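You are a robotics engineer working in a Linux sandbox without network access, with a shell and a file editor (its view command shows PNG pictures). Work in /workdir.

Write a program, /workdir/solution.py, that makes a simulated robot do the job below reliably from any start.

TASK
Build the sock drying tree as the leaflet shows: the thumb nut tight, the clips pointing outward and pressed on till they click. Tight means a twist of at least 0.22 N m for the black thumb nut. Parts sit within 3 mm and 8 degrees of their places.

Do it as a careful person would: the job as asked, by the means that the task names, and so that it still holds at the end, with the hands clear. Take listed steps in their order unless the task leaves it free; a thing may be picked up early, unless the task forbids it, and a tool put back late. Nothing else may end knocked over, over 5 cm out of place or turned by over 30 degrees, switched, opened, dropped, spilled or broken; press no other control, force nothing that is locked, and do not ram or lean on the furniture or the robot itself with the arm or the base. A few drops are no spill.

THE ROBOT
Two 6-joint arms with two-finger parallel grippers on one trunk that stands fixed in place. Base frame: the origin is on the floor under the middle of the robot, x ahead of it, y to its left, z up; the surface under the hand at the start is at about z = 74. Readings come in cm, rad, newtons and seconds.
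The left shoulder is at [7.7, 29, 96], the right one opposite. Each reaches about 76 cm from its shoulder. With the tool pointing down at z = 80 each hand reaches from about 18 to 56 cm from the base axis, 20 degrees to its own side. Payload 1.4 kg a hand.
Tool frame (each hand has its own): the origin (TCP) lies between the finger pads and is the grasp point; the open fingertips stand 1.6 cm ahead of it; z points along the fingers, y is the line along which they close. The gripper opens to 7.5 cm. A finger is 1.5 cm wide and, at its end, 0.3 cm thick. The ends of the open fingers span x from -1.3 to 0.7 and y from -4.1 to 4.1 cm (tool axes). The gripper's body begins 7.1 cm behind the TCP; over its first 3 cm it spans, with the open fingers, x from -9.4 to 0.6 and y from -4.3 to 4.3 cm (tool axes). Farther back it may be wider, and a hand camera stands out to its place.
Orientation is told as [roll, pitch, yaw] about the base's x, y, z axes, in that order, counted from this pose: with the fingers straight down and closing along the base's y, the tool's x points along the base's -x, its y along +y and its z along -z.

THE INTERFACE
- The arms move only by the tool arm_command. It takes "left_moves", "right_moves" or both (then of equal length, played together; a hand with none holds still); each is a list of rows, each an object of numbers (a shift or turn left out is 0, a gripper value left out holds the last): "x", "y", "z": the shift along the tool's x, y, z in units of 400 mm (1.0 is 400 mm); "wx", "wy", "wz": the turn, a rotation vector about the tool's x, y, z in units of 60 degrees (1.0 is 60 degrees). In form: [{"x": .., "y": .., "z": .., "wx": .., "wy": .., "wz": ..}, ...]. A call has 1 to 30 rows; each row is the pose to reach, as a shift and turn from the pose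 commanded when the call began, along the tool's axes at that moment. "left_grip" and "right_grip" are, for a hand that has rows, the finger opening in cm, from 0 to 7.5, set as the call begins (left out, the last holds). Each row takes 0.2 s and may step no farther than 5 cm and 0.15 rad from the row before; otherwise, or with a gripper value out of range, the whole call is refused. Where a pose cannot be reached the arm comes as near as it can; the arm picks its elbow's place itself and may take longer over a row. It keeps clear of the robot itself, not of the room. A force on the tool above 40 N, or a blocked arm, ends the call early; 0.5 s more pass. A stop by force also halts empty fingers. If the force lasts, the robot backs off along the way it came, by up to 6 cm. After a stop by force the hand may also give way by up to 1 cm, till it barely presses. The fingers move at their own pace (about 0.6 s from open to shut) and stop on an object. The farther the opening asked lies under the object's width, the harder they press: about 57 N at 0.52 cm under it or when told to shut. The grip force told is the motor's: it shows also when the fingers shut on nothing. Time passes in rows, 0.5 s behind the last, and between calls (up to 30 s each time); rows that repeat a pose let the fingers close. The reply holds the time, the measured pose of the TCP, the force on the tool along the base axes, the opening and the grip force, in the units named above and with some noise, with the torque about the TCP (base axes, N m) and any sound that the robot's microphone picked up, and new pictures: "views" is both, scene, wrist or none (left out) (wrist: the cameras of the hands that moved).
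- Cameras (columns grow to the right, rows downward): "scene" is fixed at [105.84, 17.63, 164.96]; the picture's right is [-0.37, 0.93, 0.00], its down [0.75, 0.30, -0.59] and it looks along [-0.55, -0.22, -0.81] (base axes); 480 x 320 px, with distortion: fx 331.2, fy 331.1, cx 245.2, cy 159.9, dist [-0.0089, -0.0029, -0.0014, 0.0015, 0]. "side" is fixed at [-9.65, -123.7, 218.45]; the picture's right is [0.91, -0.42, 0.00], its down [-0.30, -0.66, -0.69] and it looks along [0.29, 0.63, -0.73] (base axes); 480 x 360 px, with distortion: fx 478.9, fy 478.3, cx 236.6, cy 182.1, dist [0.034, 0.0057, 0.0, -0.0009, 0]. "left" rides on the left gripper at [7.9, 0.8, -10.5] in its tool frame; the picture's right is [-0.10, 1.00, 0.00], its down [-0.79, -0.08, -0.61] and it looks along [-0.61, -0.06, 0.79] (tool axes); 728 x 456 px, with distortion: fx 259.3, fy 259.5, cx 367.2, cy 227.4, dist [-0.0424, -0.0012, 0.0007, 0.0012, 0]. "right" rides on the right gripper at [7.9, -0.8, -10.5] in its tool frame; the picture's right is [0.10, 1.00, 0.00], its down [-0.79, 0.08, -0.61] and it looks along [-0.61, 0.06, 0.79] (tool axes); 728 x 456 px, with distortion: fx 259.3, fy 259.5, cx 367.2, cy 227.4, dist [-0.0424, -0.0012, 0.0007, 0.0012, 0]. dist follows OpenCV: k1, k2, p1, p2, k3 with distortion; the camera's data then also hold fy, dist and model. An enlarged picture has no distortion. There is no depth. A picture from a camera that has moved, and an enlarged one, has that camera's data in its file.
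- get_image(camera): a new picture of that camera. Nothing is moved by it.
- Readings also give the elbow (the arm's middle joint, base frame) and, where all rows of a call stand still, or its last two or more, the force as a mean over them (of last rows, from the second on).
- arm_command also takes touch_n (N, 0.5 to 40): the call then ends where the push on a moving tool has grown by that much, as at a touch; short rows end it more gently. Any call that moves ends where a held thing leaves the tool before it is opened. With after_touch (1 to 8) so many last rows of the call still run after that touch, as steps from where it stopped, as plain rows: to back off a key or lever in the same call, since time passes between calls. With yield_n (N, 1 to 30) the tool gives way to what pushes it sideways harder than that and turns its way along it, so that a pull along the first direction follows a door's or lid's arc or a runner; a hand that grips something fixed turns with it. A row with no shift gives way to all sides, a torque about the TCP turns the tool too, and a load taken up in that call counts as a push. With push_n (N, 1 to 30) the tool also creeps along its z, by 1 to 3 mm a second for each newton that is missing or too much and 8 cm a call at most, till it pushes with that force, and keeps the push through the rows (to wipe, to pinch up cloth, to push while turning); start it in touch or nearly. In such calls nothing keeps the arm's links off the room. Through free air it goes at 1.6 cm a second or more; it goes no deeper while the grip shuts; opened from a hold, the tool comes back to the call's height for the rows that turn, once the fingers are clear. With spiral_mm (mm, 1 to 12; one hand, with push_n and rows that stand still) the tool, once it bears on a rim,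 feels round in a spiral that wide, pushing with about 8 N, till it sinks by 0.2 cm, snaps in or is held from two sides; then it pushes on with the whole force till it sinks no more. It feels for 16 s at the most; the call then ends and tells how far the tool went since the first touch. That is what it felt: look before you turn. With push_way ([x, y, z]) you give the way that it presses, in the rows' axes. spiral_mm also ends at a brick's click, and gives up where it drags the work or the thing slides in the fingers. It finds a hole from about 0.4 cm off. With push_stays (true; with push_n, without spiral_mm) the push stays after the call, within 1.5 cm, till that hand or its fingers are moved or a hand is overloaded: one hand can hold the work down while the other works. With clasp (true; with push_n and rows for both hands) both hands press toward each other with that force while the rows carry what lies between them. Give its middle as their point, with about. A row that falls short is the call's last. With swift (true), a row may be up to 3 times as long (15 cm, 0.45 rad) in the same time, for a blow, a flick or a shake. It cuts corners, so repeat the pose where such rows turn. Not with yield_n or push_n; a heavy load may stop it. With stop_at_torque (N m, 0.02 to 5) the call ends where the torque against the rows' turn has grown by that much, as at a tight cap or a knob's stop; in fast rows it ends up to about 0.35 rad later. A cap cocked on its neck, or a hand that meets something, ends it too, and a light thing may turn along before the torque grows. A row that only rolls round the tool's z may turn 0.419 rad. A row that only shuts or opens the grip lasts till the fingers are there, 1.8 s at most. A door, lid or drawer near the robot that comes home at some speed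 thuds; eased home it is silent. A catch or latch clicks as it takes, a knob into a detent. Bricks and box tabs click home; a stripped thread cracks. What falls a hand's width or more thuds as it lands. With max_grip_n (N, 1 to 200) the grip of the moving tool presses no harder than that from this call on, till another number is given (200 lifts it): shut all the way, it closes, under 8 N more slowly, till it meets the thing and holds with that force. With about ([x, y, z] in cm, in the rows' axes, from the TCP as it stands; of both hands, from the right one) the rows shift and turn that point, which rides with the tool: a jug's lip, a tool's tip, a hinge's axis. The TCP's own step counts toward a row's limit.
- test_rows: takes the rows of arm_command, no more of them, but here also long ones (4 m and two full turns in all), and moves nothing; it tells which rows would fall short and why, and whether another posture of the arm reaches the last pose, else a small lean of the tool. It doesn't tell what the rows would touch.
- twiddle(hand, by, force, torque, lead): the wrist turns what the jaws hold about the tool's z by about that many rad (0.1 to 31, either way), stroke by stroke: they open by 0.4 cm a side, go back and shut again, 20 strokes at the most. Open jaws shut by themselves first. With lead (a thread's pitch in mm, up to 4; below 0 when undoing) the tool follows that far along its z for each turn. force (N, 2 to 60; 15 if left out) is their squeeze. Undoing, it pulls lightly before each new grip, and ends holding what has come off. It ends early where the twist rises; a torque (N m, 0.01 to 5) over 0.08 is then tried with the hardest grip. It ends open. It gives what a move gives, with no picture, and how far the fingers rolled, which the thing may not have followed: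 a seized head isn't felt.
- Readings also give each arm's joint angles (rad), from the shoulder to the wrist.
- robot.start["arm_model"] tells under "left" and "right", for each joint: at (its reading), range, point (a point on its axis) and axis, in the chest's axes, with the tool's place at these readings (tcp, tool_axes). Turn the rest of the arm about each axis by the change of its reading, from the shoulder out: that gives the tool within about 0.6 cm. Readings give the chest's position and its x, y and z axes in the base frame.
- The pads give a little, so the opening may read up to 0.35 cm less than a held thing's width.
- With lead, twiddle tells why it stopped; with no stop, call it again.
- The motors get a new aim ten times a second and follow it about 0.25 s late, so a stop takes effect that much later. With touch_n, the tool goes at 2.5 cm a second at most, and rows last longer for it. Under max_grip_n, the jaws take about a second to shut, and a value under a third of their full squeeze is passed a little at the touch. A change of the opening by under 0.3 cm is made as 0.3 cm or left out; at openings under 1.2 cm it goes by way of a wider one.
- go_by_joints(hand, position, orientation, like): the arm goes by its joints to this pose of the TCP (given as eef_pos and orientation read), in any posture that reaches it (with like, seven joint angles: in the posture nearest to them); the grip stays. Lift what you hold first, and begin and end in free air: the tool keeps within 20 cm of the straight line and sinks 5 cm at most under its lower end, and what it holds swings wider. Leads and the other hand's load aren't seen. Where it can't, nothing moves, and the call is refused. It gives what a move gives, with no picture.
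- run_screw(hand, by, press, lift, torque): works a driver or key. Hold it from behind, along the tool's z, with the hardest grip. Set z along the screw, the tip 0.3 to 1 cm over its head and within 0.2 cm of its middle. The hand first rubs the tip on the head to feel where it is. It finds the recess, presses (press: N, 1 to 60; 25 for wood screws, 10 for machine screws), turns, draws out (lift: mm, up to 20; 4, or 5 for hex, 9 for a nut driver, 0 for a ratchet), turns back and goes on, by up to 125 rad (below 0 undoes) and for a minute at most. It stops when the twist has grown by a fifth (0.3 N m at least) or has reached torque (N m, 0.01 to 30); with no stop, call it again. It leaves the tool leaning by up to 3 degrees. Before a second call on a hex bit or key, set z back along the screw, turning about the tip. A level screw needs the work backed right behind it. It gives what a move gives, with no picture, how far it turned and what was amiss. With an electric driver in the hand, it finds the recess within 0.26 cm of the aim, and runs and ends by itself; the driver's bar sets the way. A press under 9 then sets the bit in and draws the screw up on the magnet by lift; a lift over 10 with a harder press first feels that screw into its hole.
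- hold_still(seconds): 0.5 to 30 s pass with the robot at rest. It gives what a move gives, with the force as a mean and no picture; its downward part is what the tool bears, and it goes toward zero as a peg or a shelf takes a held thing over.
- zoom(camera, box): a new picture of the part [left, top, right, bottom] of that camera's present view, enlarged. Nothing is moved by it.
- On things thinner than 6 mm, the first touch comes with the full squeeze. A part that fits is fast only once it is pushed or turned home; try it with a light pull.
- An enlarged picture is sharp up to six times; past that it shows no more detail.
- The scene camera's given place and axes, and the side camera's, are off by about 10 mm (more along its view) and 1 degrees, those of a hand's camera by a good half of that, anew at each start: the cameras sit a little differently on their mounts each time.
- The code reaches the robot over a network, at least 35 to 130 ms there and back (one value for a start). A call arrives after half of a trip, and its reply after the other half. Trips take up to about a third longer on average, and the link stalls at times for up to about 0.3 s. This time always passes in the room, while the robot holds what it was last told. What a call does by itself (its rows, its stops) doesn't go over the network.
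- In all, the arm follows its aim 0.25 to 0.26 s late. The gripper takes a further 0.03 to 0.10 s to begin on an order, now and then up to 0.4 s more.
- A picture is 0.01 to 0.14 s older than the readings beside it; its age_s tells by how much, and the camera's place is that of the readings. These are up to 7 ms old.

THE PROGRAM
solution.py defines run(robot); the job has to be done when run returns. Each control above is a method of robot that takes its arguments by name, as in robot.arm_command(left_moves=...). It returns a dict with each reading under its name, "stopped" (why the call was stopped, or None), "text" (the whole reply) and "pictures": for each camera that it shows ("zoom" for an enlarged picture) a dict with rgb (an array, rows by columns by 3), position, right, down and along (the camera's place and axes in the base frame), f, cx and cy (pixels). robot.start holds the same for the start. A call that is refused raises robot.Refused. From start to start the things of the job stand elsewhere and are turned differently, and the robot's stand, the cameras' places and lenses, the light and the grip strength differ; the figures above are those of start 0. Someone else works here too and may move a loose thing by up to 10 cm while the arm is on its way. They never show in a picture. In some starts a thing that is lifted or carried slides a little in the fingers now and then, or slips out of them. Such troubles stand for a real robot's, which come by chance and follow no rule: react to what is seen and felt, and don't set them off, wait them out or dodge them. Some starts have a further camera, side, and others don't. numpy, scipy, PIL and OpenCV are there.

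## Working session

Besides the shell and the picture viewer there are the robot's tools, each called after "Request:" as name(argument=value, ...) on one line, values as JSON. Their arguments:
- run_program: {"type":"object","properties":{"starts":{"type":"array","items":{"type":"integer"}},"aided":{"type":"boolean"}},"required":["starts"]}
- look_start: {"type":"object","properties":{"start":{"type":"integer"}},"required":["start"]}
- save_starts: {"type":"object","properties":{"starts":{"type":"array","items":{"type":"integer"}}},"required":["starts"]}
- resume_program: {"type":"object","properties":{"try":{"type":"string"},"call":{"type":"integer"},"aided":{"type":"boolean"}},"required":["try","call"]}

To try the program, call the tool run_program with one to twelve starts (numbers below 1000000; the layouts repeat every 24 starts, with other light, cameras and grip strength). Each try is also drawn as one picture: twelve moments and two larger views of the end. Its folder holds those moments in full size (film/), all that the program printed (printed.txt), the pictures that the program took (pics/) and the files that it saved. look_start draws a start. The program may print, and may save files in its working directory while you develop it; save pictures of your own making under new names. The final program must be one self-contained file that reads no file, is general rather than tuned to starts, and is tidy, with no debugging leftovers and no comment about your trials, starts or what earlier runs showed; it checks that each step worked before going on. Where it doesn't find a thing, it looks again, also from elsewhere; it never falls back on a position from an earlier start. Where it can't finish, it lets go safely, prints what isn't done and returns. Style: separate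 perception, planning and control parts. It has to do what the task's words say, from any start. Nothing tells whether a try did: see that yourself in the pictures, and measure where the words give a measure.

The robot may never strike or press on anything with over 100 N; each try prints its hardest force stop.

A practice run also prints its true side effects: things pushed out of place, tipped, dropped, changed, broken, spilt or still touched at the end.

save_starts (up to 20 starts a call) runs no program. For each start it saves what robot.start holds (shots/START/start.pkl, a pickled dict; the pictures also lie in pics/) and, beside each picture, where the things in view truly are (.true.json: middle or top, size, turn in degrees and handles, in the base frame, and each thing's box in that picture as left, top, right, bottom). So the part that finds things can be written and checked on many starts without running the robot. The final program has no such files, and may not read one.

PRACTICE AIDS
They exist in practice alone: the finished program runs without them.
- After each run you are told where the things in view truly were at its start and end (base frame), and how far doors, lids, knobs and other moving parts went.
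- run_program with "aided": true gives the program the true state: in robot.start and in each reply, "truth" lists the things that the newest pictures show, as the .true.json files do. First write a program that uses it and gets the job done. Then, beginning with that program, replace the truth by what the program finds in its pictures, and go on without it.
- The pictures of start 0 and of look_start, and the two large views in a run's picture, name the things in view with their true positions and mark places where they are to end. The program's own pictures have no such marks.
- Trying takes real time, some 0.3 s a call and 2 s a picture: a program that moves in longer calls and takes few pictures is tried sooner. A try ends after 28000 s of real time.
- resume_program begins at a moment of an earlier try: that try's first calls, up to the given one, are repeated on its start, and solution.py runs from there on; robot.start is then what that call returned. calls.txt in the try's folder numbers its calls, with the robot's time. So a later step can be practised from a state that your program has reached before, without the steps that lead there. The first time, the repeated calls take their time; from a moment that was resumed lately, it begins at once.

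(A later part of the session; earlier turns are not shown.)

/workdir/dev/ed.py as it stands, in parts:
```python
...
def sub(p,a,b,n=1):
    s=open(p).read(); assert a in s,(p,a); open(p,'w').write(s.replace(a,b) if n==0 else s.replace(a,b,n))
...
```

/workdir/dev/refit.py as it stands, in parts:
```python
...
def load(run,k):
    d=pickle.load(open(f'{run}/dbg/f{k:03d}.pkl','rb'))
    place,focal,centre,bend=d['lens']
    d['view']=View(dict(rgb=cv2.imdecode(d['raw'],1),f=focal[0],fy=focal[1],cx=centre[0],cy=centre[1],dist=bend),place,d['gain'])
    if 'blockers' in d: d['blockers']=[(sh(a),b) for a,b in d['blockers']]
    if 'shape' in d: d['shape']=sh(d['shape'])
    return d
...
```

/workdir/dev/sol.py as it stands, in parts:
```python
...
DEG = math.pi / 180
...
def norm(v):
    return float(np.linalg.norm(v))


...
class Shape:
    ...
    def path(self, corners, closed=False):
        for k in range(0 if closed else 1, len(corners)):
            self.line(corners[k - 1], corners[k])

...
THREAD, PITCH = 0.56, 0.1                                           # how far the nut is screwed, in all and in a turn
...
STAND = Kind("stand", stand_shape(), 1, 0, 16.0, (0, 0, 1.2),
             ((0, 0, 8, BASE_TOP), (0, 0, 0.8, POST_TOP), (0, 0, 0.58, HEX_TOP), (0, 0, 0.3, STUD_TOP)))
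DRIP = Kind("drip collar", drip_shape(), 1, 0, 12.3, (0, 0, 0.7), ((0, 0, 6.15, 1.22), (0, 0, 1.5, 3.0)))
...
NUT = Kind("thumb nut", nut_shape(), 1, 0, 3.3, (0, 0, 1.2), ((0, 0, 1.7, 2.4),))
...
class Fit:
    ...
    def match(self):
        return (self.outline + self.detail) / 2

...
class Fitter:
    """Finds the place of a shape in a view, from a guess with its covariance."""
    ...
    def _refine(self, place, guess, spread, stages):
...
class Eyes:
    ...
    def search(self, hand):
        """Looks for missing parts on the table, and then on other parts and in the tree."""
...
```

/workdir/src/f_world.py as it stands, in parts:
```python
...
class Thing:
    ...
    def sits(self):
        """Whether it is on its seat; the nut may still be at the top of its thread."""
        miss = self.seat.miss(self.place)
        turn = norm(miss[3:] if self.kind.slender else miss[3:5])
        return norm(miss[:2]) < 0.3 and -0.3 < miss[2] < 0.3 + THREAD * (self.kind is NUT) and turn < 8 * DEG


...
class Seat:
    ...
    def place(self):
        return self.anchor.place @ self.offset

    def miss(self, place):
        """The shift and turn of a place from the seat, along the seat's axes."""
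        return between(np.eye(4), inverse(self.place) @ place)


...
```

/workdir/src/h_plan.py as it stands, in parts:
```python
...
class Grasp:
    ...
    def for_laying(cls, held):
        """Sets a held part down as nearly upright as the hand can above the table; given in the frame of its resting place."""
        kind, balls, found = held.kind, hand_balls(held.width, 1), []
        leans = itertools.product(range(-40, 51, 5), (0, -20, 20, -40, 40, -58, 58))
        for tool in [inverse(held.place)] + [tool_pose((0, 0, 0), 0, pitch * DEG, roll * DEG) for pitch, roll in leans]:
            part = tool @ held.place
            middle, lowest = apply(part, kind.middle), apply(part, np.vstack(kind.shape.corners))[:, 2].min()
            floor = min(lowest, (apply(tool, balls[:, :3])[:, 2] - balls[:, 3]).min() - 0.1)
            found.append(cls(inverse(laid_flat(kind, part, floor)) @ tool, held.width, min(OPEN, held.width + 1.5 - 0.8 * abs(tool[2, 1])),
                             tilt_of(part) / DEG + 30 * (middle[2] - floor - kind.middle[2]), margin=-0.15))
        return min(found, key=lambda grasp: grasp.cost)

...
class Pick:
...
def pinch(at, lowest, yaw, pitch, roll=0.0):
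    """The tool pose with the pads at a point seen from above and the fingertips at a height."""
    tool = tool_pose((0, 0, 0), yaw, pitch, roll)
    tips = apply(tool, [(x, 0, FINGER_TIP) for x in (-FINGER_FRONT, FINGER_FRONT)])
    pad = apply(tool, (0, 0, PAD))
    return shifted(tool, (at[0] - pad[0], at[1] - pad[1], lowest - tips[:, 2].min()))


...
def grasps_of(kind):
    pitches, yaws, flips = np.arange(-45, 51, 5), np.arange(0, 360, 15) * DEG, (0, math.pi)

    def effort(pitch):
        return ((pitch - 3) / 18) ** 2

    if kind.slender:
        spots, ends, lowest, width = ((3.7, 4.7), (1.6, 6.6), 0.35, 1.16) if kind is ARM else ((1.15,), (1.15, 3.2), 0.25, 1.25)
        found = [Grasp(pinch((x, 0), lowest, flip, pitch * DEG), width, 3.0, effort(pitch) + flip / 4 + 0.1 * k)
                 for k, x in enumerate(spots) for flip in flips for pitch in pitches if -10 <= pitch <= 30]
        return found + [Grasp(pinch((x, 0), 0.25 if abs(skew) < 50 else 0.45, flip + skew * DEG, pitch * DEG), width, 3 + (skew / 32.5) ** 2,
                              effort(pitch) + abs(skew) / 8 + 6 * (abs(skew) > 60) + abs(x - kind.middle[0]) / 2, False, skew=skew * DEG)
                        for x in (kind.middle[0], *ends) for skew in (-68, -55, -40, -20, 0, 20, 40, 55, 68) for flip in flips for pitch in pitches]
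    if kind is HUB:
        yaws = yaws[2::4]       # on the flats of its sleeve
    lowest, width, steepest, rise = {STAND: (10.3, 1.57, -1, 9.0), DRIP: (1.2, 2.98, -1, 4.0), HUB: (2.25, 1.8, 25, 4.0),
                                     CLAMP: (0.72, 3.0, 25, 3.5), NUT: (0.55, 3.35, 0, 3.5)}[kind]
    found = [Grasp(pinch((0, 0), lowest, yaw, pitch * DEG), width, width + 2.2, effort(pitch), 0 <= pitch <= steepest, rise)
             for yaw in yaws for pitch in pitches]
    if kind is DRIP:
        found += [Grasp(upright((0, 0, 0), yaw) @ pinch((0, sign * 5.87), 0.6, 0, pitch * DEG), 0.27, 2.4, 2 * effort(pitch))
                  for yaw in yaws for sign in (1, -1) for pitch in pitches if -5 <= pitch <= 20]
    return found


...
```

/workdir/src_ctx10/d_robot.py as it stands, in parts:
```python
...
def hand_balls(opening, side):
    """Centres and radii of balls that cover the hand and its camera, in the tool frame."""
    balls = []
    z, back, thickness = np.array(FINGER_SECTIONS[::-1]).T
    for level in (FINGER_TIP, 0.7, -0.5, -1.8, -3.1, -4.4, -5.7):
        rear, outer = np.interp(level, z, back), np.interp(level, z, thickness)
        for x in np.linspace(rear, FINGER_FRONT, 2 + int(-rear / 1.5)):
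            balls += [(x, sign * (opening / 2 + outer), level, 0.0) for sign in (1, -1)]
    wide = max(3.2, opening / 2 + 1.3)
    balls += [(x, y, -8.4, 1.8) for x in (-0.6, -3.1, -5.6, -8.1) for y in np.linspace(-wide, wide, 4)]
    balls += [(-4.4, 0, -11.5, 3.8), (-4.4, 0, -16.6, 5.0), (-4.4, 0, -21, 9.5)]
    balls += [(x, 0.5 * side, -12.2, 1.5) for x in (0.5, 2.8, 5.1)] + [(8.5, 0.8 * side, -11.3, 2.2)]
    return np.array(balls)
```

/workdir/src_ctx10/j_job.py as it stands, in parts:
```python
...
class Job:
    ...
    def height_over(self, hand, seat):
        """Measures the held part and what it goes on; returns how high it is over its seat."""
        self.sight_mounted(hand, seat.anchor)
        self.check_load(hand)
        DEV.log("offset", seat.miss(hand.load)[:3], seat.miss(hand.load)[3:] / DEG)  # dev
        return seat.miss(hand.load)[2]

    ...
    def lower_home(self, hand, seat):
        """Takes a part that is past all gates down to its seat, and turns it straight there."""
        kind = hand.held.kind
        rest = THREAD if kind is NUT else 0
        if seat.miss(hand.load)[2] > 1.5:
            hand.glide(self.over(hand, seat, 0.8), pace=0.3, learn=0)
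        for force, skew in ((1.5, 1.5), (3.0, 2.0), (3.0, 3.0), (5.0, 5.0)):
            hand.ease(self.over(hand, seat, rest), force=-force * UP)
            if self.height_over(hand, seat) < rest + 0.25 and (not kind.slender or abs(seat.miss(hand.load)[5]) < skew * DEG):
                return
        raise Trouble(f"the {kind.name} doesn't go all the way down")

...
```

```bash
cd /workdir && cat dev/refit.py | head -30; sed -n 1,260p src/e_vision.py
```

```text
import sys,pickle,json,glob; sys.path.insert(0,'/workdir/dev')
from sol import *
K={k.name:k for k in KINDS}
def sh(k): return K[k].shape if k in K else hand_shape(round(k,2))
def load(run,k):
    d=pickle.load(open(f'{run}/dbg/f{k:03d}.pkl','rb'))
    place,focal,centre,bend=d['lens']
    d['view']=View(dict(rgb=cv2.imdecode(d['raw'],1),f=focal[0],fy=focal[1],cx=centre[0],cy=centre[1],dist=bend),place,d['gain'])
    if 'blockers' in d: d['blockers']=[(sh(a),b) for a,b in d['blockers']]
    if 'shape' in d: d['shape']=sh(d['shape'])
    return d
if __name__=='__main__':
    from mont import mont
    run=sorted(glob.glob('/workdir/runs/'+sys.argv[1]+'*'),key=len)[0]; ims=[]
    for k in map(int,sys.argv[4:]):
        d=load(run,k)
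        ims.append(DEV.draw(d['view'],d['shape'],d['place'],d['blockers'],f"{k} {d['name']}") if 'shape' in d else cv2.imread(f'{run}/dbg/f{k:03d}.jpg'))
    mont(ims,int(sys.argv[2]),int(sys.argv[3]))
# ======================================================================================
# Perception: pictures, colours, and the fit of a shape's edges to a picture
# ======================================================================================

TABLE_TINT = np.array([0.6, 0.48, 0.375], np.float32)
COLOURS = {     # hue, saturation and brightness, once the table has been given its tint
    "table": ((12, 38), (0.22, 0.58), (0.2, 9)),
    "yellow": ((36, 65), (0.55, 1), (0.15, 9)),
    "green": ((100, 190), (0.13, 1), (0.1, 9)),
    "blue": ((200, 260), (0.3, 1), (0.08, 9)),
    "orange": ((0, 28), (0.57, 1), (0.2, 9)),
    "white": ((0, 360), (0, 0.2), (0.42, 9)),
    "grey": ((0, 360), (0, 0.25), (0.08, 0.55)),
    "dark": ((0, 360), (0, 1), (0, 0.24)),
}


def camera_pose(picture):
    axes = np.c_[picture["right"], picture["down"], picture["along"]]
    return pose(picture["position"], Rotation.from_matrix(axes).as_rotvec())


class Lens:
    """A camera's place and the way that it maps points to pixels."""

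    def __init__(self, picture, place):
        self.place, self.eye = place, place[:3, 3]
        self.size = np.array(picture["rgb"].shape[1::-1])
        self.focal = np.array([picture["f"], picture.get("fy", picture["f"])], float)
        self.centre = np.array([picture["cx"], picture["cy"]], float)
        self.bend = np.array(picture.get("dist", np.zeros(5)), float)

    def local(self, points):
        return (np.asarray(points) - self.eye) @ self.place[:3, :3]

    def pixels(self, points):
        local = self.local(points)
        flat = np.clip(local[..., :2] / np.maximum(local[..., 2:], 0.3), -1.9, 1.9)
        x, y, r2 = flat[..., 0], flat[..., 1], (flat ** 2).sum(-1)
        k1, k2, p1, p2, _ = self.bend
        scale = 1 + k1 * np.minimum(r2, 3.2) + k2 * np.minimum(r2, 3.2) ** 2
        bent = [x * scale + 2 * p1 * x * y + p2 * (r2 + 2 * x * x), y * scale + p1 * (r2 + 2 * y * y) + 2 * p2 * x * y]
        return np.stack(bent, -1) * self.focal + self.centre

    def shows(self, pixels, border=4):
        return ((pixels > border) & (pixels < self.size - 1 - border)).all(-1)

    def on_level(self, pixels, z):
        """Where the rays through these pixels meet a level plane."""
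        flat = cv2.undistortPoints(((pixels - self.centre) / self.focal).reshape(-1, 1, 2), np.eye(3), self.bend)[:, 0]
        rays = np.c_[flat, np.ones(len(flat))] @ self.place[:3, :3].T
        return self.eye + rays * ((z - self.eye[2]) / np.minimum(rays[:, 2:], -1e-3))

    def silhouette(self, shape, place):
        image = np.zeros(self.size[::-1], np.uint8)
        for corners in shape.corners:
            cv2.fillConvexPoly(image, cv2.convexHull(self.pixels(apply(place, corners)).round().astype(np.int32)), 1)
        return image

    def unhidden(self, points, blockers):
        """Which points are not behind one of the blockers, each a shape with its place."""
        seen = np.ones(len(points), bool)
        rays = points - self.eye
        lengths = np.linalg.norm(rays, axis=1)
        for shape, place in blockers:
            middle, radius = apply(place, shape.bounds[0]) - self.eye, shape.bounds[1] + 0.2
            share = np.clip(rays @ middle / lengths ** 2, 0, 1)
            near = seen & (np.linalg.norm(share[:, None] * rays - middle, axis=1) < radius)
            if near.any():
                back = inverse(place)
                seen[near] = ~shape.hides(apply(back, self.eye), apply(back, points[near]), 0.05)
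        return seen


class View(Lens):
    def __init__(self, picture, place, gain):
        super().__init__(picture, place)
        self.gain, self.raw = gain, picture["rgb"]  # dev
        self.rgb = picture["rgb"].astype(np.float32) / 255 * gain
        self.hsv = cv2.cvtColor(cv2.GaussianBlur(self.rgb, (0, 0), 0.8), cv2.COLOR_RGB2HSV)
        table = self.mask("table")
        if table.mean() > 0.05:
            exposure = np.clip(TABLE_TINT[0] / np.percentile(self.hsv[..., 2][table], 65), 0.5, 1.5)
            self.rgb *= exposure
            self.hsv[..., 2] *= exposure

    def mask(self, colour):
        low, high = np.array(COLOURS[colour], np.float32).T
        found = cv2.inRange(self.hsv, low, high + 1e-3) > 0
        if colour == "dark":
            found |= self.mask("grey") & (self.hsv[..., 2] < 0.4)
        return found


def colour_gain(pictures):
    """Factors for red, green and blue that give the table, in the upper part of the pictures, its tint."""
    pixels = np.vstack([picture["rgb"][:190:4, 120:-120:4].reshape(-1, 3) for picture in pictures]).astype(np.float32) / 255
    hue, saturation, value = cv2.cvtColor(pixels[None], cv2.COLOR_RGB2HSV)[0].T
    brown = (hue > 5) & (hue < 42) & (saturation > 0.15) & (saturation < 0.62) & (value > 0.15)
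    return TABLE_TINT / np.median(pixels[brown] if brown.any() else pixels, 0)


def looked_up(image, pixels):
    columns, rows = np.clip(pixels.round().astype(int), 0, np.array(image.shape[1::-1]) - 1).T
    return image[rows, columns]


@dataclass
class Edges:
    """The visible edge points of a shape at a place."""
    points: np.ndarray      # in the shape's frame
    pixels: np.ndarray
    normals: np.ndarray     # across the edge in the picture; on the outline they point outward
    outline: np.ndarray


def visible_edges(view, shape, place, blockers):
    eye = apply(inverse(place), view.eye)
    points, tangents = shape.edges(eye)
    world = apply(place, points)
    pixels = view.pixels(world)
    along = view.pixels(apply(place, points + 0.01 * tangents)) - pixels
    lengths = np.linalg.norm(along, axis=1)
    keep = view.shows(pixels) & (lengths > 0.003 * view.focal[0] / np.maximum(view.local(world)[:, 2], 1))
    keep &= ~shape.hides(eye, points, -0.012)
    keep[keep] = view.unhidden(world[keep], blockers)
    points, pixels, normals = points[keep], pixels[keep], along[keep, ::-1] * (-1, 1) / lengths[keep, None]
    body = view.silhouette(shape, place).astype(int)
    side = looked_up(body, pixels - 4 * normals) - looked_up(body, pixels + 4 * normals)
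    return Edges(points, pixels, normals * np.where(side < 0, -1, 1)[:, None], (side != 0) & (points[:, 2] < shape.coloured_up_to))


def edge_offsets(image, pixels, normals, reach):
    """Along each normal, the offset and strength of the best edge within reach. In a mask it must fall outward."""
    steps = np.arange(-reach - 3, reach + 3.1, 0.5)
    profiles = 0
    for aside in (-1.5, 0, 1.5):
        grid = (pixels + aside * normals[:, ::-1] * (1, -1))[:, None] + steps[:, None] * normals[:, None]
        profiles += cv2.remap(image, grid.astype(np.float32), None, cv2.INTER_LINEAR, borderMode=cv2.BORDER_REPLICATE) / 3
    if image.ndim == 2:
        strength = -gaussian_filter1d(profiles, 3, axis=1, order=1) * 12
    else:
        strength = np.linalg.norm(gaussian_filter1d(profiles, 1.6, axis=1, order=1), axis=2) * 45
    peak = (strength >= np.roll(strength, 1, 1)) & (strength > np.roll(strength, -1, 1)) & (np.abs(steps) <= reach)
    score = peak * strength * np.exp(-0.85 * (steps / reach) ** 2)
    rows, best = np.arange(len(pixels)), score.argmax(1).clip(1, len(steps) - 2)
    before, at, after = (strength[rows, best + k] for k in (-1, 0, 1))
    offsets = steps[best] + 0.25 * (before - after) / np.minimum(before - 2 * at + after, -1e-6)
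    found = (score[rows, best] > 0) & (at > 0.25)
    return np.where(found, offsets, 0), np.where(found, np.minimum(at, 1), 0)


@dataclass
class Fit:
    place: np.ndarray
    information: np.ndarray     # what the picture alone tells about a shift and turn from that place
    pull: np.ndarray            # and the way in which it pulls
    seen: float = 0.0           # length of the visible edges
    outline: float = 0.0        # share of the outline that lies on an edge of the picture
    detail: float = 0.0         # the same for all edges
    colour: float = 0.0         # share of the outline with the right colour inside

    @property
    def good(self):
        return self.seen > 2.5 and self.outline > 0.55 and self.colour > (0.2 if self.detail > 0.85 else 0.6)

    @property
    def exact(self):
        return self.good and min(self.outline, self.detail) > 0.8

    @property
    def match(self):
        return (self.outline + self.detail) / 2

    @property
    def merit(self):
        return self.outline + self.detail + self.colour


class Fitter:
    """Finds the place of a shape in a view, from a guess with its covariance."""

    MODEL_ERROR, PIXEL_ERROR, INDEPENDENT_POINTS = 0.015, 0.4, 20
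    COARSE = ((True, 24), (True, 12), (True, 6))        # stages: by the colour's mask or not, reach in pixels
    FINE = ((False, 4), (False, 3), (False, 2.5))

    def __init__(self, view, shape, blockers):
        self.view, self.shape, self.blockers = view, shape, blockers
        self.mask = cv2.morphologyEx(view.mask(shape.colour).astype(np.float32), cv2.MORPH_CLOSE, np.ones((5, 5)))

    def fit(self, guess, spread, starts=()):
        """The best fit, begun at the guess or else at each of the starts."""
        spread = spread + np.diag([1e-6] * 3 + [1e-9] * 3)
        fits = [self._refine(self._slide(start, spread), start, spread, self.COARSE + self.FINE) for start in (starts or [guess])]
        fits.append(self._refine(guess, guess, spread, ((False, 8),) + self.FINE))
        return max(fits, key=lambda fit: fit.merit)

    def gap(self, a, b):
        """How far apart two places of the shape look."""
        first, second = (self.view.pixels(apply(place, self.shape.points)) for place in (a, b))
        return np.linalg.norm(first - second, axis=1)[self.view.shows(second)].mean() / self._scale(b)

    def _scale(self, place):
        """Pixels a cm."""
        return self.view.focal[0] / max(3.0, self.view.local(apply(place, self.shape.bounds[0]))[2])

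    def _slide(self, place, spread):
        """Shifts the shape across the picture to where it best covers its colour."""
        view, scale = self.view, self._scale(place)
        across = view.place[:3, :2]
        doubt = 3 * scale * math.sqrt(np.linalg.eigvalsh(across.T @ spread[:3, :3] @ across).max())
        if doubt < 10:
            return place
        window = int(min(doubt, 240) / 3)
        body, field = view.silhouette(self.shape, place)[::3, ::3], (2 * self.mask - 1)[::3, ::3]
        for shape, at in self.blockers:
            if shape.colour in ("dark", self.shape.colour):
                field = field * (1 - view.silhouette(shape, at)[::3, ::3])
        template = 2.0 * body.astype(np.float32) - cv2.dilate(body, np.ones((9, 9)))
        scores = cv2.matchTemplate(np.pad(field, window), template, cv2.TM_CCORR)
        offsets = np.stack(np.meshgrid(*[np.arange(-window, window + 1)] * 2), -1)
        scores = scores - 0.05 * body.sum() * (offsets ** 2).sum(-1) / window ** 2
        return shifted(place, across @ offsets.reshape(-1, 2)[scores.argmax()] * 3 / scale)

    def _refine(self, place, guess, spread, stages):
        prior = np.linalg.inv(spread)
        fit = Fit(place, np.zeros((6, 6)), np.zeros(6))
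        for coarse, reach in stages:
            edges = visible_edges(self.view, self.shape, fit.place, self.blockers)
            use = edges.outline if coarse else np.ones(len(edges.points), bool)
            if use.sum() < 8:
                continue
            offsets, weights = edge_offsets(self.mask if coarse else self.view.rgb, edges.pixels[use], edges.normals[use], reach)
            found = edges.pixels[use] + offsets[:, None] * edges.normals[use]
            for _ in range(3):
                fit = self._step(fit.place, edges.points[use], found, edges.normals[use], weights, reach, guess, prior)
        return self._rate(fit)

    def _step(self, place, points, found, normals, weights, reach, guess, prior):
        view, scale = self.view, self._scale(place)
        world = apply(place, points)
        local = view.local(world)
        misses = ((found - view.pixels(world)) * normals).sum(1)
        slopes = np.c_[normals, -(normals * local[:, :2]).sum(1) / local[:, 2]] * view.focal[0] / local[:, 2:]
        slopes = slopes @ view.place[:3, :3].T
        rows = np.c_[slopes, np.cross(world - place[:3, 3], slopes)]
        weights = weights / (1 + (misses / max(0.7, reach / 4)) ** 2)
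        weights *= min(1, self.INDEPENDENT_POINTS / (weights.sum() + 1e-9))
        weights /= self.PIXEL_ERROR ** 2 + (self.MODEL_ERROR * scale) ** 2
        information, pull = rows.T @ (weights[:, None] * rows), rows.T @ (weights * misses)
        step = np.linalg.solve(information + prior, pull - prior @ between(guess, place))
        return Fit(nudged(place, step), information, pull - information @ step)

    def _rate(self, fit):
        edges = visible_edges(self.view, self.shape, fit.place, self.blockers)
        if edges.outline.sum() >= 8:
            tolerance = max(1.3, self.shape.roughness * self._scale(fit.place))
            offsets, weights = edge_offsets(self.view.rgb, edges.pixels, edges.normals, tolerance + 1)
            on_edge = (weights > 0) & (np.abs(offsets) < tolerance)
            fit.seen = len(on_edge) * self.shape.spacing
```

```bash
cd /workdir && cat > dev/t_depth.py <<'EOF'
import sys,re; sys.path.insert(0,'/workdir/dev')
from refit import *
from collections import defaultdict
R=defaultdict(list)
for run in sorted(glob.glob('/workdir/runs/032_*'))[int(sys.argv[1])::2]:
    cnt=defaultdict(int)
    for l in open(run+'/dbg/log.txt'):
        m=re.match(r'\s*(\d+) fit (\d+) ((?:held )?(?:stand|drip|hub|clamp|thumb))(?: collar| nut)? OK seen \S+ out (\S+) det (\S+)',l)
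        if m and int(m[1])>85 and float(m[4])>.8:
            if cnt[m[3]]>7: continue
            cnt[m[3]]+=1
            d=load(run,int(m[2])); v=d['view']; ray=d['place'][:3,3]-v.eye; L=norm(ray); ray/=L
            sp=d['spread']+np.diag([1,1,1,0,0,0.]); f=Fitter(v,d['shape'],d['blockers'])
            fit=f._refine(d['place'],d['place'],sp+np.diag([1e-6]*3+[1e-9]*3),f.FINE*2)
            R[m[3],d['place'][2,3]>75.3].append(((fit.place[:3,3]-d['guess'][:3,3])@ray,fit.place[2,3]-74,fit.place[2,3]-d['guess'][2,3],L,fit.match))
for k,v in sorted(R.items()): v=np.array(v); print(k,len(v),'depth,z,dz,L,match',np.median(v,0).round(2),'mad',(1.48*np.median(abs(v-np.median(v,0)),0)).round(2))
EOF
python3 dev/t_depth.py 0 > /tmp/a & python3 dev/t_depth.py 1 >/tmp/b; wait; cat /tmp/a /tmp/b; grep -A28 "## mount drip" runs/032_start96/dbg/log.txt | grep "fit\|offset" | cut -c1-160;  grep -B14 "## confirm drip" runs/032_start96/dbg/log.txt | cut -c1-160
```

```text
('clamp', np.False_) 8 depth,z,dz,L,match [ 0.01 -0.04 -0.05 18.05  0.95] mad [0.07 0.08 0.08 1.01 0.  ]
('clamp', np.True_) 30 depth,z,dz,L,match [-0.01 14.13  0.01 18.42  0.97] mad [0.04 0.03 0.02 1.56 0.01]
('drip', np.False_) 15 depth,z,dz,L,match [-0.1   0.11  0.11 19.65  0.94] mad [0.08 0.08 0.07 0.45 0.03]
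('drip', np.True_) 5 depth,z,dz,L,match [-0.26  2.07  0.27 23.32  0.97] mad [0.04 0.02 0.04 0.37 0.02]
('held clamp', np.True_) 43 depth,z,dz,L,match [-0.   16.8   0.   14.97  0.96] mad [0.02 3.01 0.04 1.04 0.01]
('held drip', np.True_) 48 depth,z,dz,L,match [-0.   15.74 -0.04 16.49  0.94] mad [0.05 4.62 0.08 0.45 0.03]
('held hub', np.True_) 38 depth,z,dz,L,match [-0.   16.72  0.02 15.47  0.94] mad [0.04 4.3  0.02 0.84 0.01]
('held thumb', np.True_) 25 depth,z,dz,L,match [-0.01 17.25  0.   15.52  0.99] mad [0.02 2.24 0.01 0.31 0.01]
('hub', np.False_) 6 depth,z,dz,L,match [ 0.05 -0.03 -0.02 18.75  0.91] mad [0.09 0.   0.01 0.53 0.01]
('hub', np.True_) 42 depth,z,dz,L,match [-0.04 12.07  0.05 15.8   0.97] mad [0.05 0.05 0.06 4.44 0.03]
('stand', np.False_) 48 depth,z,dz,L,match [ 0.    0.   -0.   31.62  0.94] mad [0.08 0.08 0.06 2.14 0.05]
('thumb', np.False_) 19 depth,z,dz,L,match [-0.02 -0.12 -0.07 24.66  0.99] mad [0.08 0.33 0.33 9.05 0.01]
('thumb', np.True_) 29 depth,z,dz,L,match [ 0.01 17.05 -0.03 15.72  0.98] mad [0.12 0.11 0.1  0.87 0.02]
('clamp', np.False_) 6 depth,z,dz,L,match [ 0.1  -0.15 -0.15 17.89  0.96] mad [0.02 0.03 0.02 0.43 0.01]
('clamp', np.True_) 36 depth,z,dz,L,match [-0.01 14.16  0.02 18.09  0.96] mad [0.04 0.04 0.03 1.68 0.02]
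('drip', np.False_) 10 depth,z,dz,L,match [-0.11  0.13  0.12 19.78  0.93] mad [0.1  0.11 0.1  2.03 0.04]
('drip', np.True_) 6 depth,z,dz,L,match [-0.26  2.06  0.26 22.79  0.98] mad [0.03 0.02 0.01 0.91 0.  ]
('held clamp', np.True_) 44 depth,z,dz,L,match [ 0.02 16.79 -0.02 15.    0.96] mad [0.03 3.16 0.01 0.5  0.01]
('held drip', np.True_) 48 depth,z,dz,L,match [-0.03 15.72  0.03 16.04  0.93] mad [0.03 4.58 0.07 0.89 0.04]
('held hub', np.True_) 37 depth,z,dz,L,match [ 0.02 15.2  -0.05 15.97  0.96] mad [0.05 4.66 0.03 0.39 0.01]
('held thumb', np.True_) 34 depth,z,dz,L,match [-0.01 17.15  0.01 14.38  0.99] mad [0.07 2.65 0.05 0.97 0.01]
('hub', np.False_) 6 depth,z,dz,L,match [ 0.08 -0.01 -0.02 18.97  0.93] mad [0.05 0.07 0.07 0.19 0.04]
('hub', np.True_) 42 depth,z,dz,L,match [-0.06 12.09  0.06 14.74  0.98] mad [0.06 0.06 0.06 3.47 0.01]
('stand', np.False_) 48 depth,z,dz,L,match [-0.02  0.03  0.03 31.26  0.94] mad [0.07 0.09 0.07 1.97 0.07]
('thumb', np.False_) 14 depth,z,dz,L,match [ 0.04 -0.04 -0.02 17.8   0.99] mad [0.1  0.08 0.1  1.21 0.01]
('thumb', np.True_) 34 depth,z,dz,L,match [-0.02 17.07 -0.01 15.25  0.98] mad [0.18 0.13 0.15 1.7  0.02]
 178 fit 104 stand OK seen 29.0 out 0.83 det 0.83 col 1.00 at [35.88 -3.57 73.9 ] yaw -1.7 tilt 0.3 d [-1.59  1.28 -1.01] [0.23 0.14 0.01]
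 179 fit 105 held drip collar OK seen 70.4 out 0.97 det 0.95 col 1.00 at [36.74  1.   94.28] yaw 88.3 tilt 1.0 d [-0.93 -0.67 -1.42] [-0.51  0.42  0.18]
 184 fit 106 stand OK seen 17.2 out 0.93 det 0.93 col 1.00 at [36.03 -3.62 73.97] yaw -1.7 tilt 0.2 d [ 0.47  0.6  -0.1 ] [ 0.07 -0.05  0.  ]
 185 fit 107 held drip collar OK seen 70.4 out 0.97 det 0.94 col 1.00 at [36.   -3.77 92.56] yaw 88.6 tilt 0.1 d [-0.94 -0.69 -1.52] [-0.59  0.44  0.19]
 185 ## offset [-0.06 -0.01 16.78] [-0.01  0.18  0.12]
 187 fit 108 stand OK seen 17.2 out 0.87 det 0.87 col 0.99 at [36.01 -3.65 73.97] yaw -1.7 tilt 0.1 d [ 0.07  0.21 -0.09] [ 0.02 -0.01  0.01]
 188 fit 109 held drip collar OK seen 70.4 out 0.97 det 0.95 col 1.00 at [36.09 -3.63 91.3 ] yaw 88.4 tilt 0.2 d [-0.94 -0.67 -1.55] [-0.6   0.48  0.2 ]
 188 ## offset [ 0.07 -0.09 15.52] [ 0.02 -0.09 -0.07]
 191 fit 110 stand OK seen 17.0 out 0.89 det 0.89 col 0.99 at [36.   -3.67 73.96] yaw -1.7 tilt 0.1 d [ 0.03 -0.01 -0.11] [ 0.    0.   -0.01]
 192 fit 111 held drip collar OK seen 70.4 out 0.97 det 0.95 col 1.00 at [36.06 -3.67 90.46] yaw 88.6 tilt 0.3 d [-0.93 -0.68 -1.57] [-0.64  0.47  0.2 ]
 192 ## offset [ 0.03 -0.06 14.69] [-0.26 -0.    0.09]
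 194 fit 112 stand OK seen 18.8 out 0.88 det 0.85 col 0.99 at [35.99 -3.65 73.97] yaw -1.8 tilt 0.2 d [-0.09  0.17 -0.06] [ 0.05  0.04 -0.01]
 195 fit 113 held drip collar OK seen 70.4 out 0.97 det 0.94 col 1.00 at [36.01 -3.65 88.93] yaw 88.4 tilt 0.1 d [-0.95 -0.67 -1.59] [-0.64  0.48  0.21]
 195 ## offset [ 0.04 -0.   13.15] [ 0.05  0.08 -0.1 ]
 208 fit 119 held drip collar OK seen 68.0 out 0.96 det 0.94 col 1.00 at [36.07 -3.85 86.3 ] yaw 88.4 tilt 1.6 d [-0.86 -0.67 -0.82] [-0.25 -0.03  0.17]
 208 ## offset [-0.18 -0.05 10.54] [ 1.17  1.29 -0.07]
 209 ease r [31.91 -8.03 87.1 ] miss [ 0.2  2.3  4.9 -4.8  5.4  2.3] F [-0.4  0.2 -0.4] T [0.   0.03 0.03] w 0.29
 210 fit 120 stand OK seen 20.6 out 0.89 det 0.87 col 0.97 at [35.96 -3.46 73.96] yaw -1.6 tilt 0.4 d [-0.58  1.73 -0.04] [0.2  0.04 0.11]
 211 fit 121 held drip collar OK seen 66.4 out 0.96 det 0.94 col 1.00 at [36.06 -3.94 84.8 ] yaw 88.3 tilt 0.2 d [-0.87 -0.65 -0.92] [-0.35  0.01  0.19]
 211 ## offset [-0.29 -0.05  9.04] [ 0.12  0.23 -0.2 ]
 212 move r [31.89 -7.83 78.91] miss [ 0.1 -2.5 -1.5  7.6 -0.2  4.3] F [-0.9  0.2  0.9] T [0.   0.06 0.04] w 0.29
 213 ease r [31.89 -7.83 78.29] miss [ 0.3 -5.5 -5.3 14.9  3.6  5.2] F [-1.6 -1.7  1.6] T [0.09 0.04 0.03] w 0.29
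 214 fit 122 stand OK seen 36.2 out 0.83 det 0.85 col 1.00 at [35.98 -3.59 74.01] yaw -1.7 tilt 0.1 d [-0.28  0.28  0.48] [-0.02 -0.02  0.06]
 215 fit 123 held drip collar OK seen 61.8 out 0.96 det 0.95 col 1.00 at [36.   -3.67 75.96] yaw 88.2 tilt 0.4 d [-0.89 -0.61 -0.67] [-0.1  -0.12  0.2 ]
 215 ## offset [-0.07 -0.01  0.19] [-0.   -0.19 -0.29]
 217 move r [32.08 -7.81 86.24] miss [-1.6 -0.3 -0.3 -2.7 -1.6 -1.8] F [-0.1  0.  -1. ] T [ 0.03 -0.03 -0.02] w 1.09
 218 fit 124 stand OK seen 50.6 out 0.88 det 0.89 col 0.99 at [35.96 -3.47 73.86] yaw -1.7 tilt 0.3 d [-0.37  1.24 -1.09] [0.13 0.08 0.07]
 219 fit 125 drip collar OK seen 67.4 out 1.00 det 0.95 col 1.00 at [36.07 -3.79 76.12] yaw 88.3 tilt 0.5 d [ 0.66 -2.1   3.67] [ 0.37  0.04 -0.01]
 219 ## confirm drip collar seen [-2.   -0.71  3.51] [ 0.05 -0.37  0.  ]
 220 move r [32.91 -6.43 84.37] miss [-1.5  1.8 -7.2 -1.2 -6.6  2.4] F [-1.1 -0.6 -0.1] T [ 0.   -0.04  0.01] w 7.5
 221 fit 126 stand OK seen 40.4 out 0.97 det 0.93 col 0.95 at [35.95 -3.7  73.93] yaw -1.9 tilt 0.3 d [-0.54 -1.26 -0.22] [-0.    0.19 -0.18]
 222 fit 127 drip collar OK seen 76.0 out 0.76 det 0.64 col 0.70 at [35.97 -3.54 75.98] yaw 88.3 tilt 0.9 d [-0.83  2.75 -1.22] [-0.78  0.74 -0.  ]
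 222 fit 128 drip collar moved OK seen 75.8 out 0.66 det 0.58 col 0.74 at [36.11 -3.39 75.93] yaw 88.3 tilt 1.4 d [ 0.58  4.2  -1.8 ] [-1.18  1.11  0.  ]
 222 ## confirm drip collar seen [0.67 0.23 2.34] [ 0.74  0.47 -0.01]
```

```bash
cd /workdir && cat > dev/conf.py <<'EOF'
import re,glob,sys,numpy as np
from collections import defaultdict
np.set_printoptions(precision=1,suppress=True,linewidth=200)
R=defaultdict(list)
for p in sys.argv[1:]:
  for f in glob.glob(f'/workdir/runs/{p}*/dbg/log.txt'):
    for l in open(f):
        m=re.search(r'## confirm (.*?) (seen|False|None) \[(.*?)\] \[(.*?)\]',l)
        if m and m[2]=='seen': a=np.array((m[3]+' '+m[4]).split(),float); R[m[1]].append((np.hypot(*a[:2]),a[2],np.hypot(*a[3:5]),abs(a[5])))
        elif m: print(f[14:26],l.strip())
for k,v in R.items(): v=np.array(v); print(k,len(v),*[f'{n} {np.percentile(v[:,i],[0,50,90,99,100])}' for i,n in enumerate(('xy','z','tilt','yaw'))])
EOF
python3 dev/conf.py 028 031 032
```

```text
drip collar 14 xy [0.2 0.7 1.8 2.1 2.1] z [2.2 2.4 3.3 3.6 3.6] tilt [0.1 0.4 0.9 1.  1.1] yaw [0. 0. 0. 0. 0.]
hub 14 xy [0.8 1.1 2.9 3.2 3.2] z [0.6 1.  1.8 2.7 2.8] tilt [0.1 0.3 1.2 1.4 1.4] yaw [0.  0.1 0.3 0.4 0.4]
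arm 73 xy [0.1 0.5 0.8 2.7 4.3] z [-0.2  0.4  0.7  2.2  3.9] tilt [0.  0.4 1.  2.8 3. ] yaw [0.  0.4 1.1 1.5 2. ]
clamp collar 12 xy [0.2 0.5 0.7 1.  1. ] z [-0.1  0.1  0.2  0.3  0.3] tilt [0.1 0.1 0.2 0.3 0.3] yaw [0. 0. 0. 0. 0.]
thumb nut 11 xy [0.1 0.6 1.  1.1 1.1] z [3.5 4.  4.2 4.2 4.2] tilt [0.5 0.6 0.9 1.1 1.1] yaw [0. 0. 0. 0. 0.]
clip 65 xy [0.1 0.4 0.7 1.2 1.4] z [-1.3 -0.2  0.3  0.4  0.4] tilt [0.1 0.6 0.9 1.2 1.3] yaw [0.  0.2 0.4 0.8 0.9]
```

```bash
cd /workdir && cat > /tmp/e3.py <<'EOF'
import sys; sys.path.insert(0,'/workdir/dev')
from ed import sub
f='src/f_world.py'
sub(f,'''        miss = self.seat.miss(self.place)
        turn = norm(miss[3:] if self.kind.slender else miss[3:5])
        return norm(miss[:2]) < 0.3 and -0.3 < miss[2] < 0.3 + THREAD * (self.kind is NUT) and turn < 8 * DEG
''','''        miss, limit = self.seat.miss(self.place), self.seat.tolerance
        turn = norm(miss[3:] if self.kind.slender else miss[3:5])
        return norm(miss[:2]) < limit and -limit < miss[2] < limit + THREAD * (self.kind is NUT) and turn < 8 * DEG
''')
sub(f,'''    def miss(self, place):
''','''    @property
    def tolerance(self):
        """How far off a seated part may seem. The stand shows badly under a part that is on it."""
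        return 0.5 if self.anchor.kind is STAND else 0.3

    def miss(self, place):
''')
sub('src/j_job.py',"if self.height_over(hand, seat) < rest + 0.25 and (not kind.slender or abs(seat.miss(hand.load)[5]) < skew * DEG):",
"down = self.height_over(hand, seat) < rest + 0.85 * seat.tolerance\n            if down and (not kind.slender or abs(seat.miss(hand.load)[5]) < skew * DEG):")
sub('src/d_robot.py',"""    balls += [(x, 0.5 * side, -12.2, 1.5) for x in (0.5, 2.8, 5.1)] + [(8.5, 0.8 * side, -11.3, 2.2)]
""","""    balls += [(x, 0.5 * side, -12.2, 1.5) for x in (0.5, 2.8, 5.1)]
    balls += [(x, 0.8 * side + y, z, 1.2) for x, z in ((8.05, -10.7), (8.95, -11.9)) for y in (-0.8, 0.8)]
""")
f='src/h_plan.py'
sub(f,"np.arange(-45, 51, 5)","np.arange(-35, 56, 5)")
sub(f,"range(-40, 51, 5)","range(-35, 56, 5)")
sub(f,"0.25 if abs(skew) < 50 else 0.45","0.25 if max(abs(skew), pitch) <= 50 else 0.45")
sub(f,"""             for yaw in yaws for pitch in pitches]
    if kind is DRIP:
""","""             for yaw in yaws for pitch in pitches]
    found += [Grasp(pinch((0, 0), max(lowest, 1.3), yaw, 58 * DEG), width, width + 2.2, effort(58) + 3, False, rise) for yaw in yaws]
    if kind is DRIP:
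""")
EOF
python3 /tmp/e3.py && ./build.py; for r in 99 116; do grep -B22 "TROUBLE the clip doesn't go all" runs/032_start$r/dbg/log.txt | cut -c1-165; echo; done
```

```text
 973 fit 364 held clip OK seen 25.7 out 0.92 det 0.86 col 0.89 at [ 32.42 -13.24  88.61] yaw -105.6 tilt 1.3 d [-0.13  0.14 -0.38] [-0.58  0.25 -0.29]
 973 ## offset [ 0.05 -0.05  1.54] [-0.22  0.17  0.16]
 974 ease r [ 32.13 -14.3   89.68] miss [  0.  -10.2  -4.8   9.7   3.    1.8] F [ 0.2 -1.4  2.5] T [ 0.14 -0.02  0.02] w 1.12
 975 fit 365 arm OK seen 6.5 out 1.00 det 1.00 col 0.98 at [34.75 -4.95 86.79] yaw -105.8 tilt 1.0 d [-0.21  0.26  0.17] [ 0.01 -0.03 -0.03]
 976 fit 366 held clip OK seen 25.7 out 0.93 det 0.89 col 0.89 at [ 32.46 -13.2   87.53] yaw -105.8 tilt 1.3 d [-0.16  0.09 -0.46] [-0.71  0.34 -0.29]
 976 ## offset [0.02 0.02 0.46] [-0.02  0.31 -0.02]
 977 ease r [ 32.11 -14.29  89.64] miss [  0.5 -13.   -1.2   5.   -0.8   3.8] F [-1.2 -1.4  2.3] T [ 0.11 -0.02 -0.02] w 1.12
 978 fit 367 arm OK seen 6.5 out 0.98 det 0.98 col 0.98 at [34.73 -4.95 86.79] yaw -105.8 tilt 1.0 d [-0.31  0.28  0.16] [ 0.01 -0.04  0.05]
 979 fit 368 held clip OK seen 25.7 out 0.93 det 0.89 col 0.89 at [ 32.46 -13.18  87.51] yaw -106.1 tilt 1.5 d [-0.15  0.07 -0.45] [-0.71  0.33 -0.31]
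 979 ## offset [0.   0.02 0.43] [ 0.26  0.58 -0.28]
 980 ease r [ 32.12 -14.27  89.57] miss [-1.1 -7.7 -4.8  7.2  1.8  6.5] F [0.1 0.7 5.2] T [ 0.17  0.05 -0.01] w 1.12
 981 fit 369 arm OK seen 6.5 out 0.98 det 0.98 col 0.98 at [34.75 -4.95 86.8 ] yaw -105.7 tilt 1.0 d [-0.09  0.22  0.18] [ 0.01 -0.05  0.09]
 982 fit 370 held clip OK seen 25.7 out 0.93 det 0.90 col 0.89 at [ 32.48 -13.16  87.44] yaw -106.1 tilt 1.2 d [-0.17  0.   -0.54] [-0.9   0.41 -0.32]
 982 ## offset [-0.01  0.02  0.36] [-0.05  0.2  -0.43]
 983 ease r [ 32.12 -14.27  89.56] miss [-0.3 -5.2 -6.9  9.9  1.3  4.6] F [-1.7 -1.9  4.2] T [ 0.22 -0.02  0.  ] w 1.12
 984 fit 371 arm OK seen 6.6 out 0.98 det 0.98 col 0.98 at [34.74 -4.94 86.8 ] yaw -105.7 tilt 1.0 d [-0.23  0.26  0.19] [ 0.   -0.07  0.06]
 985 fit 372 held clip OK seen 25.8 out 0.94 det 0.92 col 0.89 at [ 32.47 -13.16  87.4 ] yaw -106.0 tilt 1.4 d [-0.19 -0.09 -0.59] [-0.88  0.4  -0.33]
 985 ## offset [0.   0.02 0.32] [-0.11  0.34 -0.3 ]
 986 ease r [ 32.13 -14.27  89.53] miss [-1.2 -4.8 -5.6  8.2  1.4  4.9] F [ 1.3 -0.9  6.9] T [0.19 0.01 0.  ] w 1.12
 987 fit 373 arm OK seen 6.7 out 0.98 det 0.98 col 0.98 at [34.76 -4.95 86.8 ] yaw -105.6 tilt 1.0 d [-0.    0.12  0.11] [ 0.01 -0.02  0.03]
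 988 fit 374 held clip OK seen 25.8 out 0.92 det 0.91 col 0.89 at [ 32.47 -13.15  87.38] yaw -106.0 tilt 1.3 d [-0.17 -0.03 -0.56] [-0.88  0.39 -0.33]
 988 ## offset [-0.01  0.01  0.3 ] [-0.09  0.31 -0.3 ]
 988 ## TROUBLE the clip doesn't go all the way down ['build', 'advance', 'mount', 'lower_home']

 799 fit 305 held clip OK seen 16.6 out 0.99 det 0.98 col 1.00 at [25.94  0.63 88.97] yaw 158.5 tilt 1.8 d [ 0.05 -0.35  0.37] [-0.28 -0.22 -0.25]
 799 ## offset [ 0.1  -0.07  1.33] [-0.04  0.09 -0.05]
 800 ease r [24.91  1.02 89.92] miss [-0.3 -5.7 -9.5 14.6  2.   2.2] F [-1.6  0.3  3.8] T [-0.02 -0.04  0.  ] w 1.19
 801 fit 306 arm OK seen 18.8 out 0.97 det 0.94 col 0.99 at [33.88 -2.55 86.92] yaw 158.5 tilt 1.9 d [ 0.08 -0.05  0.03] [-0.04  0.01 -0.07]
 802 fit 307 held clip OK seen 16.6 out 0.99 det 0.99 col 1.00 at [25.92  0.62 88.1 ] yaw 158.4 tilt 1.9 d [ 0.04 -0.35  0.37] [-0.33 -0.22 -0.27]
 802 ## offset [ 0.09 -0.03  0.46] [-0.   -0.06 -0.12]
 803 ease r [24.95  0.99 89.89] miss [ 1.7 -8.5 -6.1  9.3 -1.7 -0.7] F [-0.6 -0.2  4.7] T [-0.06  0.    0.02] w 1.19
 804 fit 308 arm OK seen 19.0 out 0.97 det 0.93 col 0.98 at [33.86 -2.56 86.9 ] yaw 158.2 tilt 1.8 d [-0.11 -0.19 -0.14] [-0.05  0.   -0.29]
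 805 fit 309 held clip OK seen 16.6 out 0.99 det 0.98 col 1.00 at [26.    0.61 88.07] yaw 158.6 tilt 1.6 d [ 0.05 -0.35  0.4 ] [-0.32 -0.3  -0.27]
 805 ## offset [ 0.01 -0.02  0.45] [-0.31  0.3   0.39]
 806 ease r [24.95  1.06 89.89] miss [  2.1  -5.9 -10.4  13.2  -1.   -0.4] F [-0.9 -0.1  4.7] T [-0.07 -0.07 -0.05] w 1.19
 807 fit 310 arm OK seen 19.0 out 0.96 det 0.93 col 0.99 at [33.86 -2.53 86.92] yaw 158.0 tilt 1.9 d [-0.14  0.13 -0.02] [-0.03  0.06 -0.22]
 808 fit 311 held clip OK seen 16.6 out 0.99 det 0.99 col 1.00 at [26.    0.66 88.07] yaw 158.2 tilt 1.6 d [ 0.05 -0.34  0.42] [-0.36 -0.35 -0.28]
 808 ## offset [ 0.02 -0.02  0.44] [-0.2   0.3   0.22]
 809 ease r [24.97  1.1  89.89] miss [ 3.8 -6.2 -8.9 11.2 -5.2  3.7] F [0.  1.6 6.2] T [-0.06 -0.06 -0.05] w 1.19
 810 fit 312 arm OK seen 19.0 out 0.96 det 0.94 col 0.98 at [33.87 -2.54 86.92] yaw 157.8 tilt 1.9 d [0.   0.01 0.01] [-0.01  0.01 -0.19]
 811 fit 313 held clip OK seen 16.6 out 0.99 det 0.99 col 1.00 at [26.01  0.69 88.08] yaw 158.0 tilt 1.4 d [ 0.04 -0.35  0.43] [-0.38 -0.44 -0.28]
 811 ## offset [ 0.03 -0.03  0.45] [-0.18  0.5   0.14]
 812 ease r [24.96  1.1  89.86] miss [ 4.  -8.2 -4.7  8.1 -4.6  0.6] F [-1.   0.2  7.3] T [-0.07 -0.05 -0.01] w 1.19
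 813 fit 314 arm OK seen 19.0 out 0.96 det 0.94 col 0.98 at [33.87 -2.56 86.91] yaw 157.7 tilt 1.8 d [-0.01 -0.21 -0.1 ] [-0.06 -0.01 -0.15]
 814 fit 315 held clip OK seen 16.6 out 0.98 det 0.98 col 1.00 at [25.99  0.72 88.05] yaw 158.0 tilt 1.4 d [ 0.03 -0.35  0.45] [-0.41 -0.53 -0.28]
 814 ## offset [ 0.05 -0.03  0.43] [-0.26  0.47  0.3 ]
 814 ## TROUBLE the clip doesn't go all the way down ['build', 'advance', 'mount', 'lower_home']
```

```bash
cd /workdir && cat > dev/press.py <<'EOF'
import re,glob,sys
for p in sys.argv[1:]:
  for f in sorted(glob.glob(f'/workdir/runs/{p}*/dbg/log.txt')):
    out=[];cur=None
    for l in open(f):
        if '## mount clip' in l: cur=[]; F=None
        if cur is None: continue
        m=re.search(r'## offset \[(.*?)\]',l)
        if m and float(m[1].split()[2])<1.1: cur.append('%d'%round(100*float(m[1].split()[2])))
        m=re.search(r'## press (\d+)',l)
        if m: F=m[1]
        if '## confirm' in l or 'TROUBLE' in l: out.append(','.join(cur)+f'/{F}N'+'!'*('TROUBLE' in l)); cur=None
    if out: print(f[14:26],*out)
EOF
python3 dev/press.py 028 031 032
```

```text
028_start13/ 13,13/14N 5,4/16N 29,19/12N 8,4/16N 5,8/12N 73,3,1/14N
028_start14/ -1,-2/16N 6,5/18N 15,11/20N 11,6/12N 72,-3,-4/16N 17,8/14N
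028_start15/ 16,16/10N 13,5/18N 14,11/14N 20,14/16N 61,-8,-8/14N 23,12/14N
028_start16/ 67,-9,-13/14N 20,22/16N 66,13,-8/18N 6,3/14N -4,-8/16N
028_start17/ 22,17/14N 11,0/14N -1,-5/14N 2,3/14N 13,11/14N 84,8,6/14N
028_start18/ 14,9/16N 14,13/18N 11,8/18N 28,26,25/10N 16,14/14N 23,26,23/12N
028_start19/ 22,5/18N 74,0,-3/16N 9,7/18N 13,11/14N 26,14/14N 9,4/18N
028_start21/ 29,27,17/16N -11,-15/18N 3,-3/14N 5,1/16N 4,-2/16N -1,-3/18N
028_start4/d 4,1/16N 64,-1,2/18N 7,0/14N 80,14,4/18N 14,10/28N 10,8/18N
028_start8/d 8,1/16N 10,10/14N 7,10/16N 12,12/14N 10,7/16N 25,16/12N
032_start102 21,22/16N -4,-7/16N 6,4/14N 13,2/18N 21,16/16N 3,2/16N
032_start103 11,11/14N 7,4/18N 13,9/18N 74,-2,-10/16N 10,2/20N 17,5/14N
032_start105 11,14/18N 85,80,18,9/14N 13,11/16N 12,5/16N 7,5/18N
032_start106 22,18/18N 7,13/14N 10,8/14N 18,18/16N 11,9/16N 22,19/14N
032_start107 17,17/14N 11,12/16N 1,-2/16N 10,9/20N 6,3/12N 76,5,1/16N
032_start108 24,23/16N 69,-8,-2/18N -6,-11/18N 68,-8,-5/14N -9,-12/14N 71,-1,-3/18N
032_start116 53,52,50,51,46,45,44,45,43/NoneN! 71,1,-6/18N -4,-16/14N 71,16,-1/16N 11,9/14N 77,7,4/16N 7,5/14N
032_start96/ 17,12/18N 15,17/12N 20,20/12N 17,16/8N 18,13/10N 84,5,7/14N
032_start97/ 4,-5/14N 0,-3/14N 66,0,-11/16N 4,2/18N 18,13/16N 2,1/14N
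032_start98/ 11,10/14N 10,8/16N 17,11/14N 15,10/18N 27,-4/16N -14,-14/20N
032_start99/ 13,16/18N /NoneN! 15,5/14N 18,16/14N 13,12/18N 46,43,36,32,30/NoneN! 17,17/18N 64,-8,-10/18N
```

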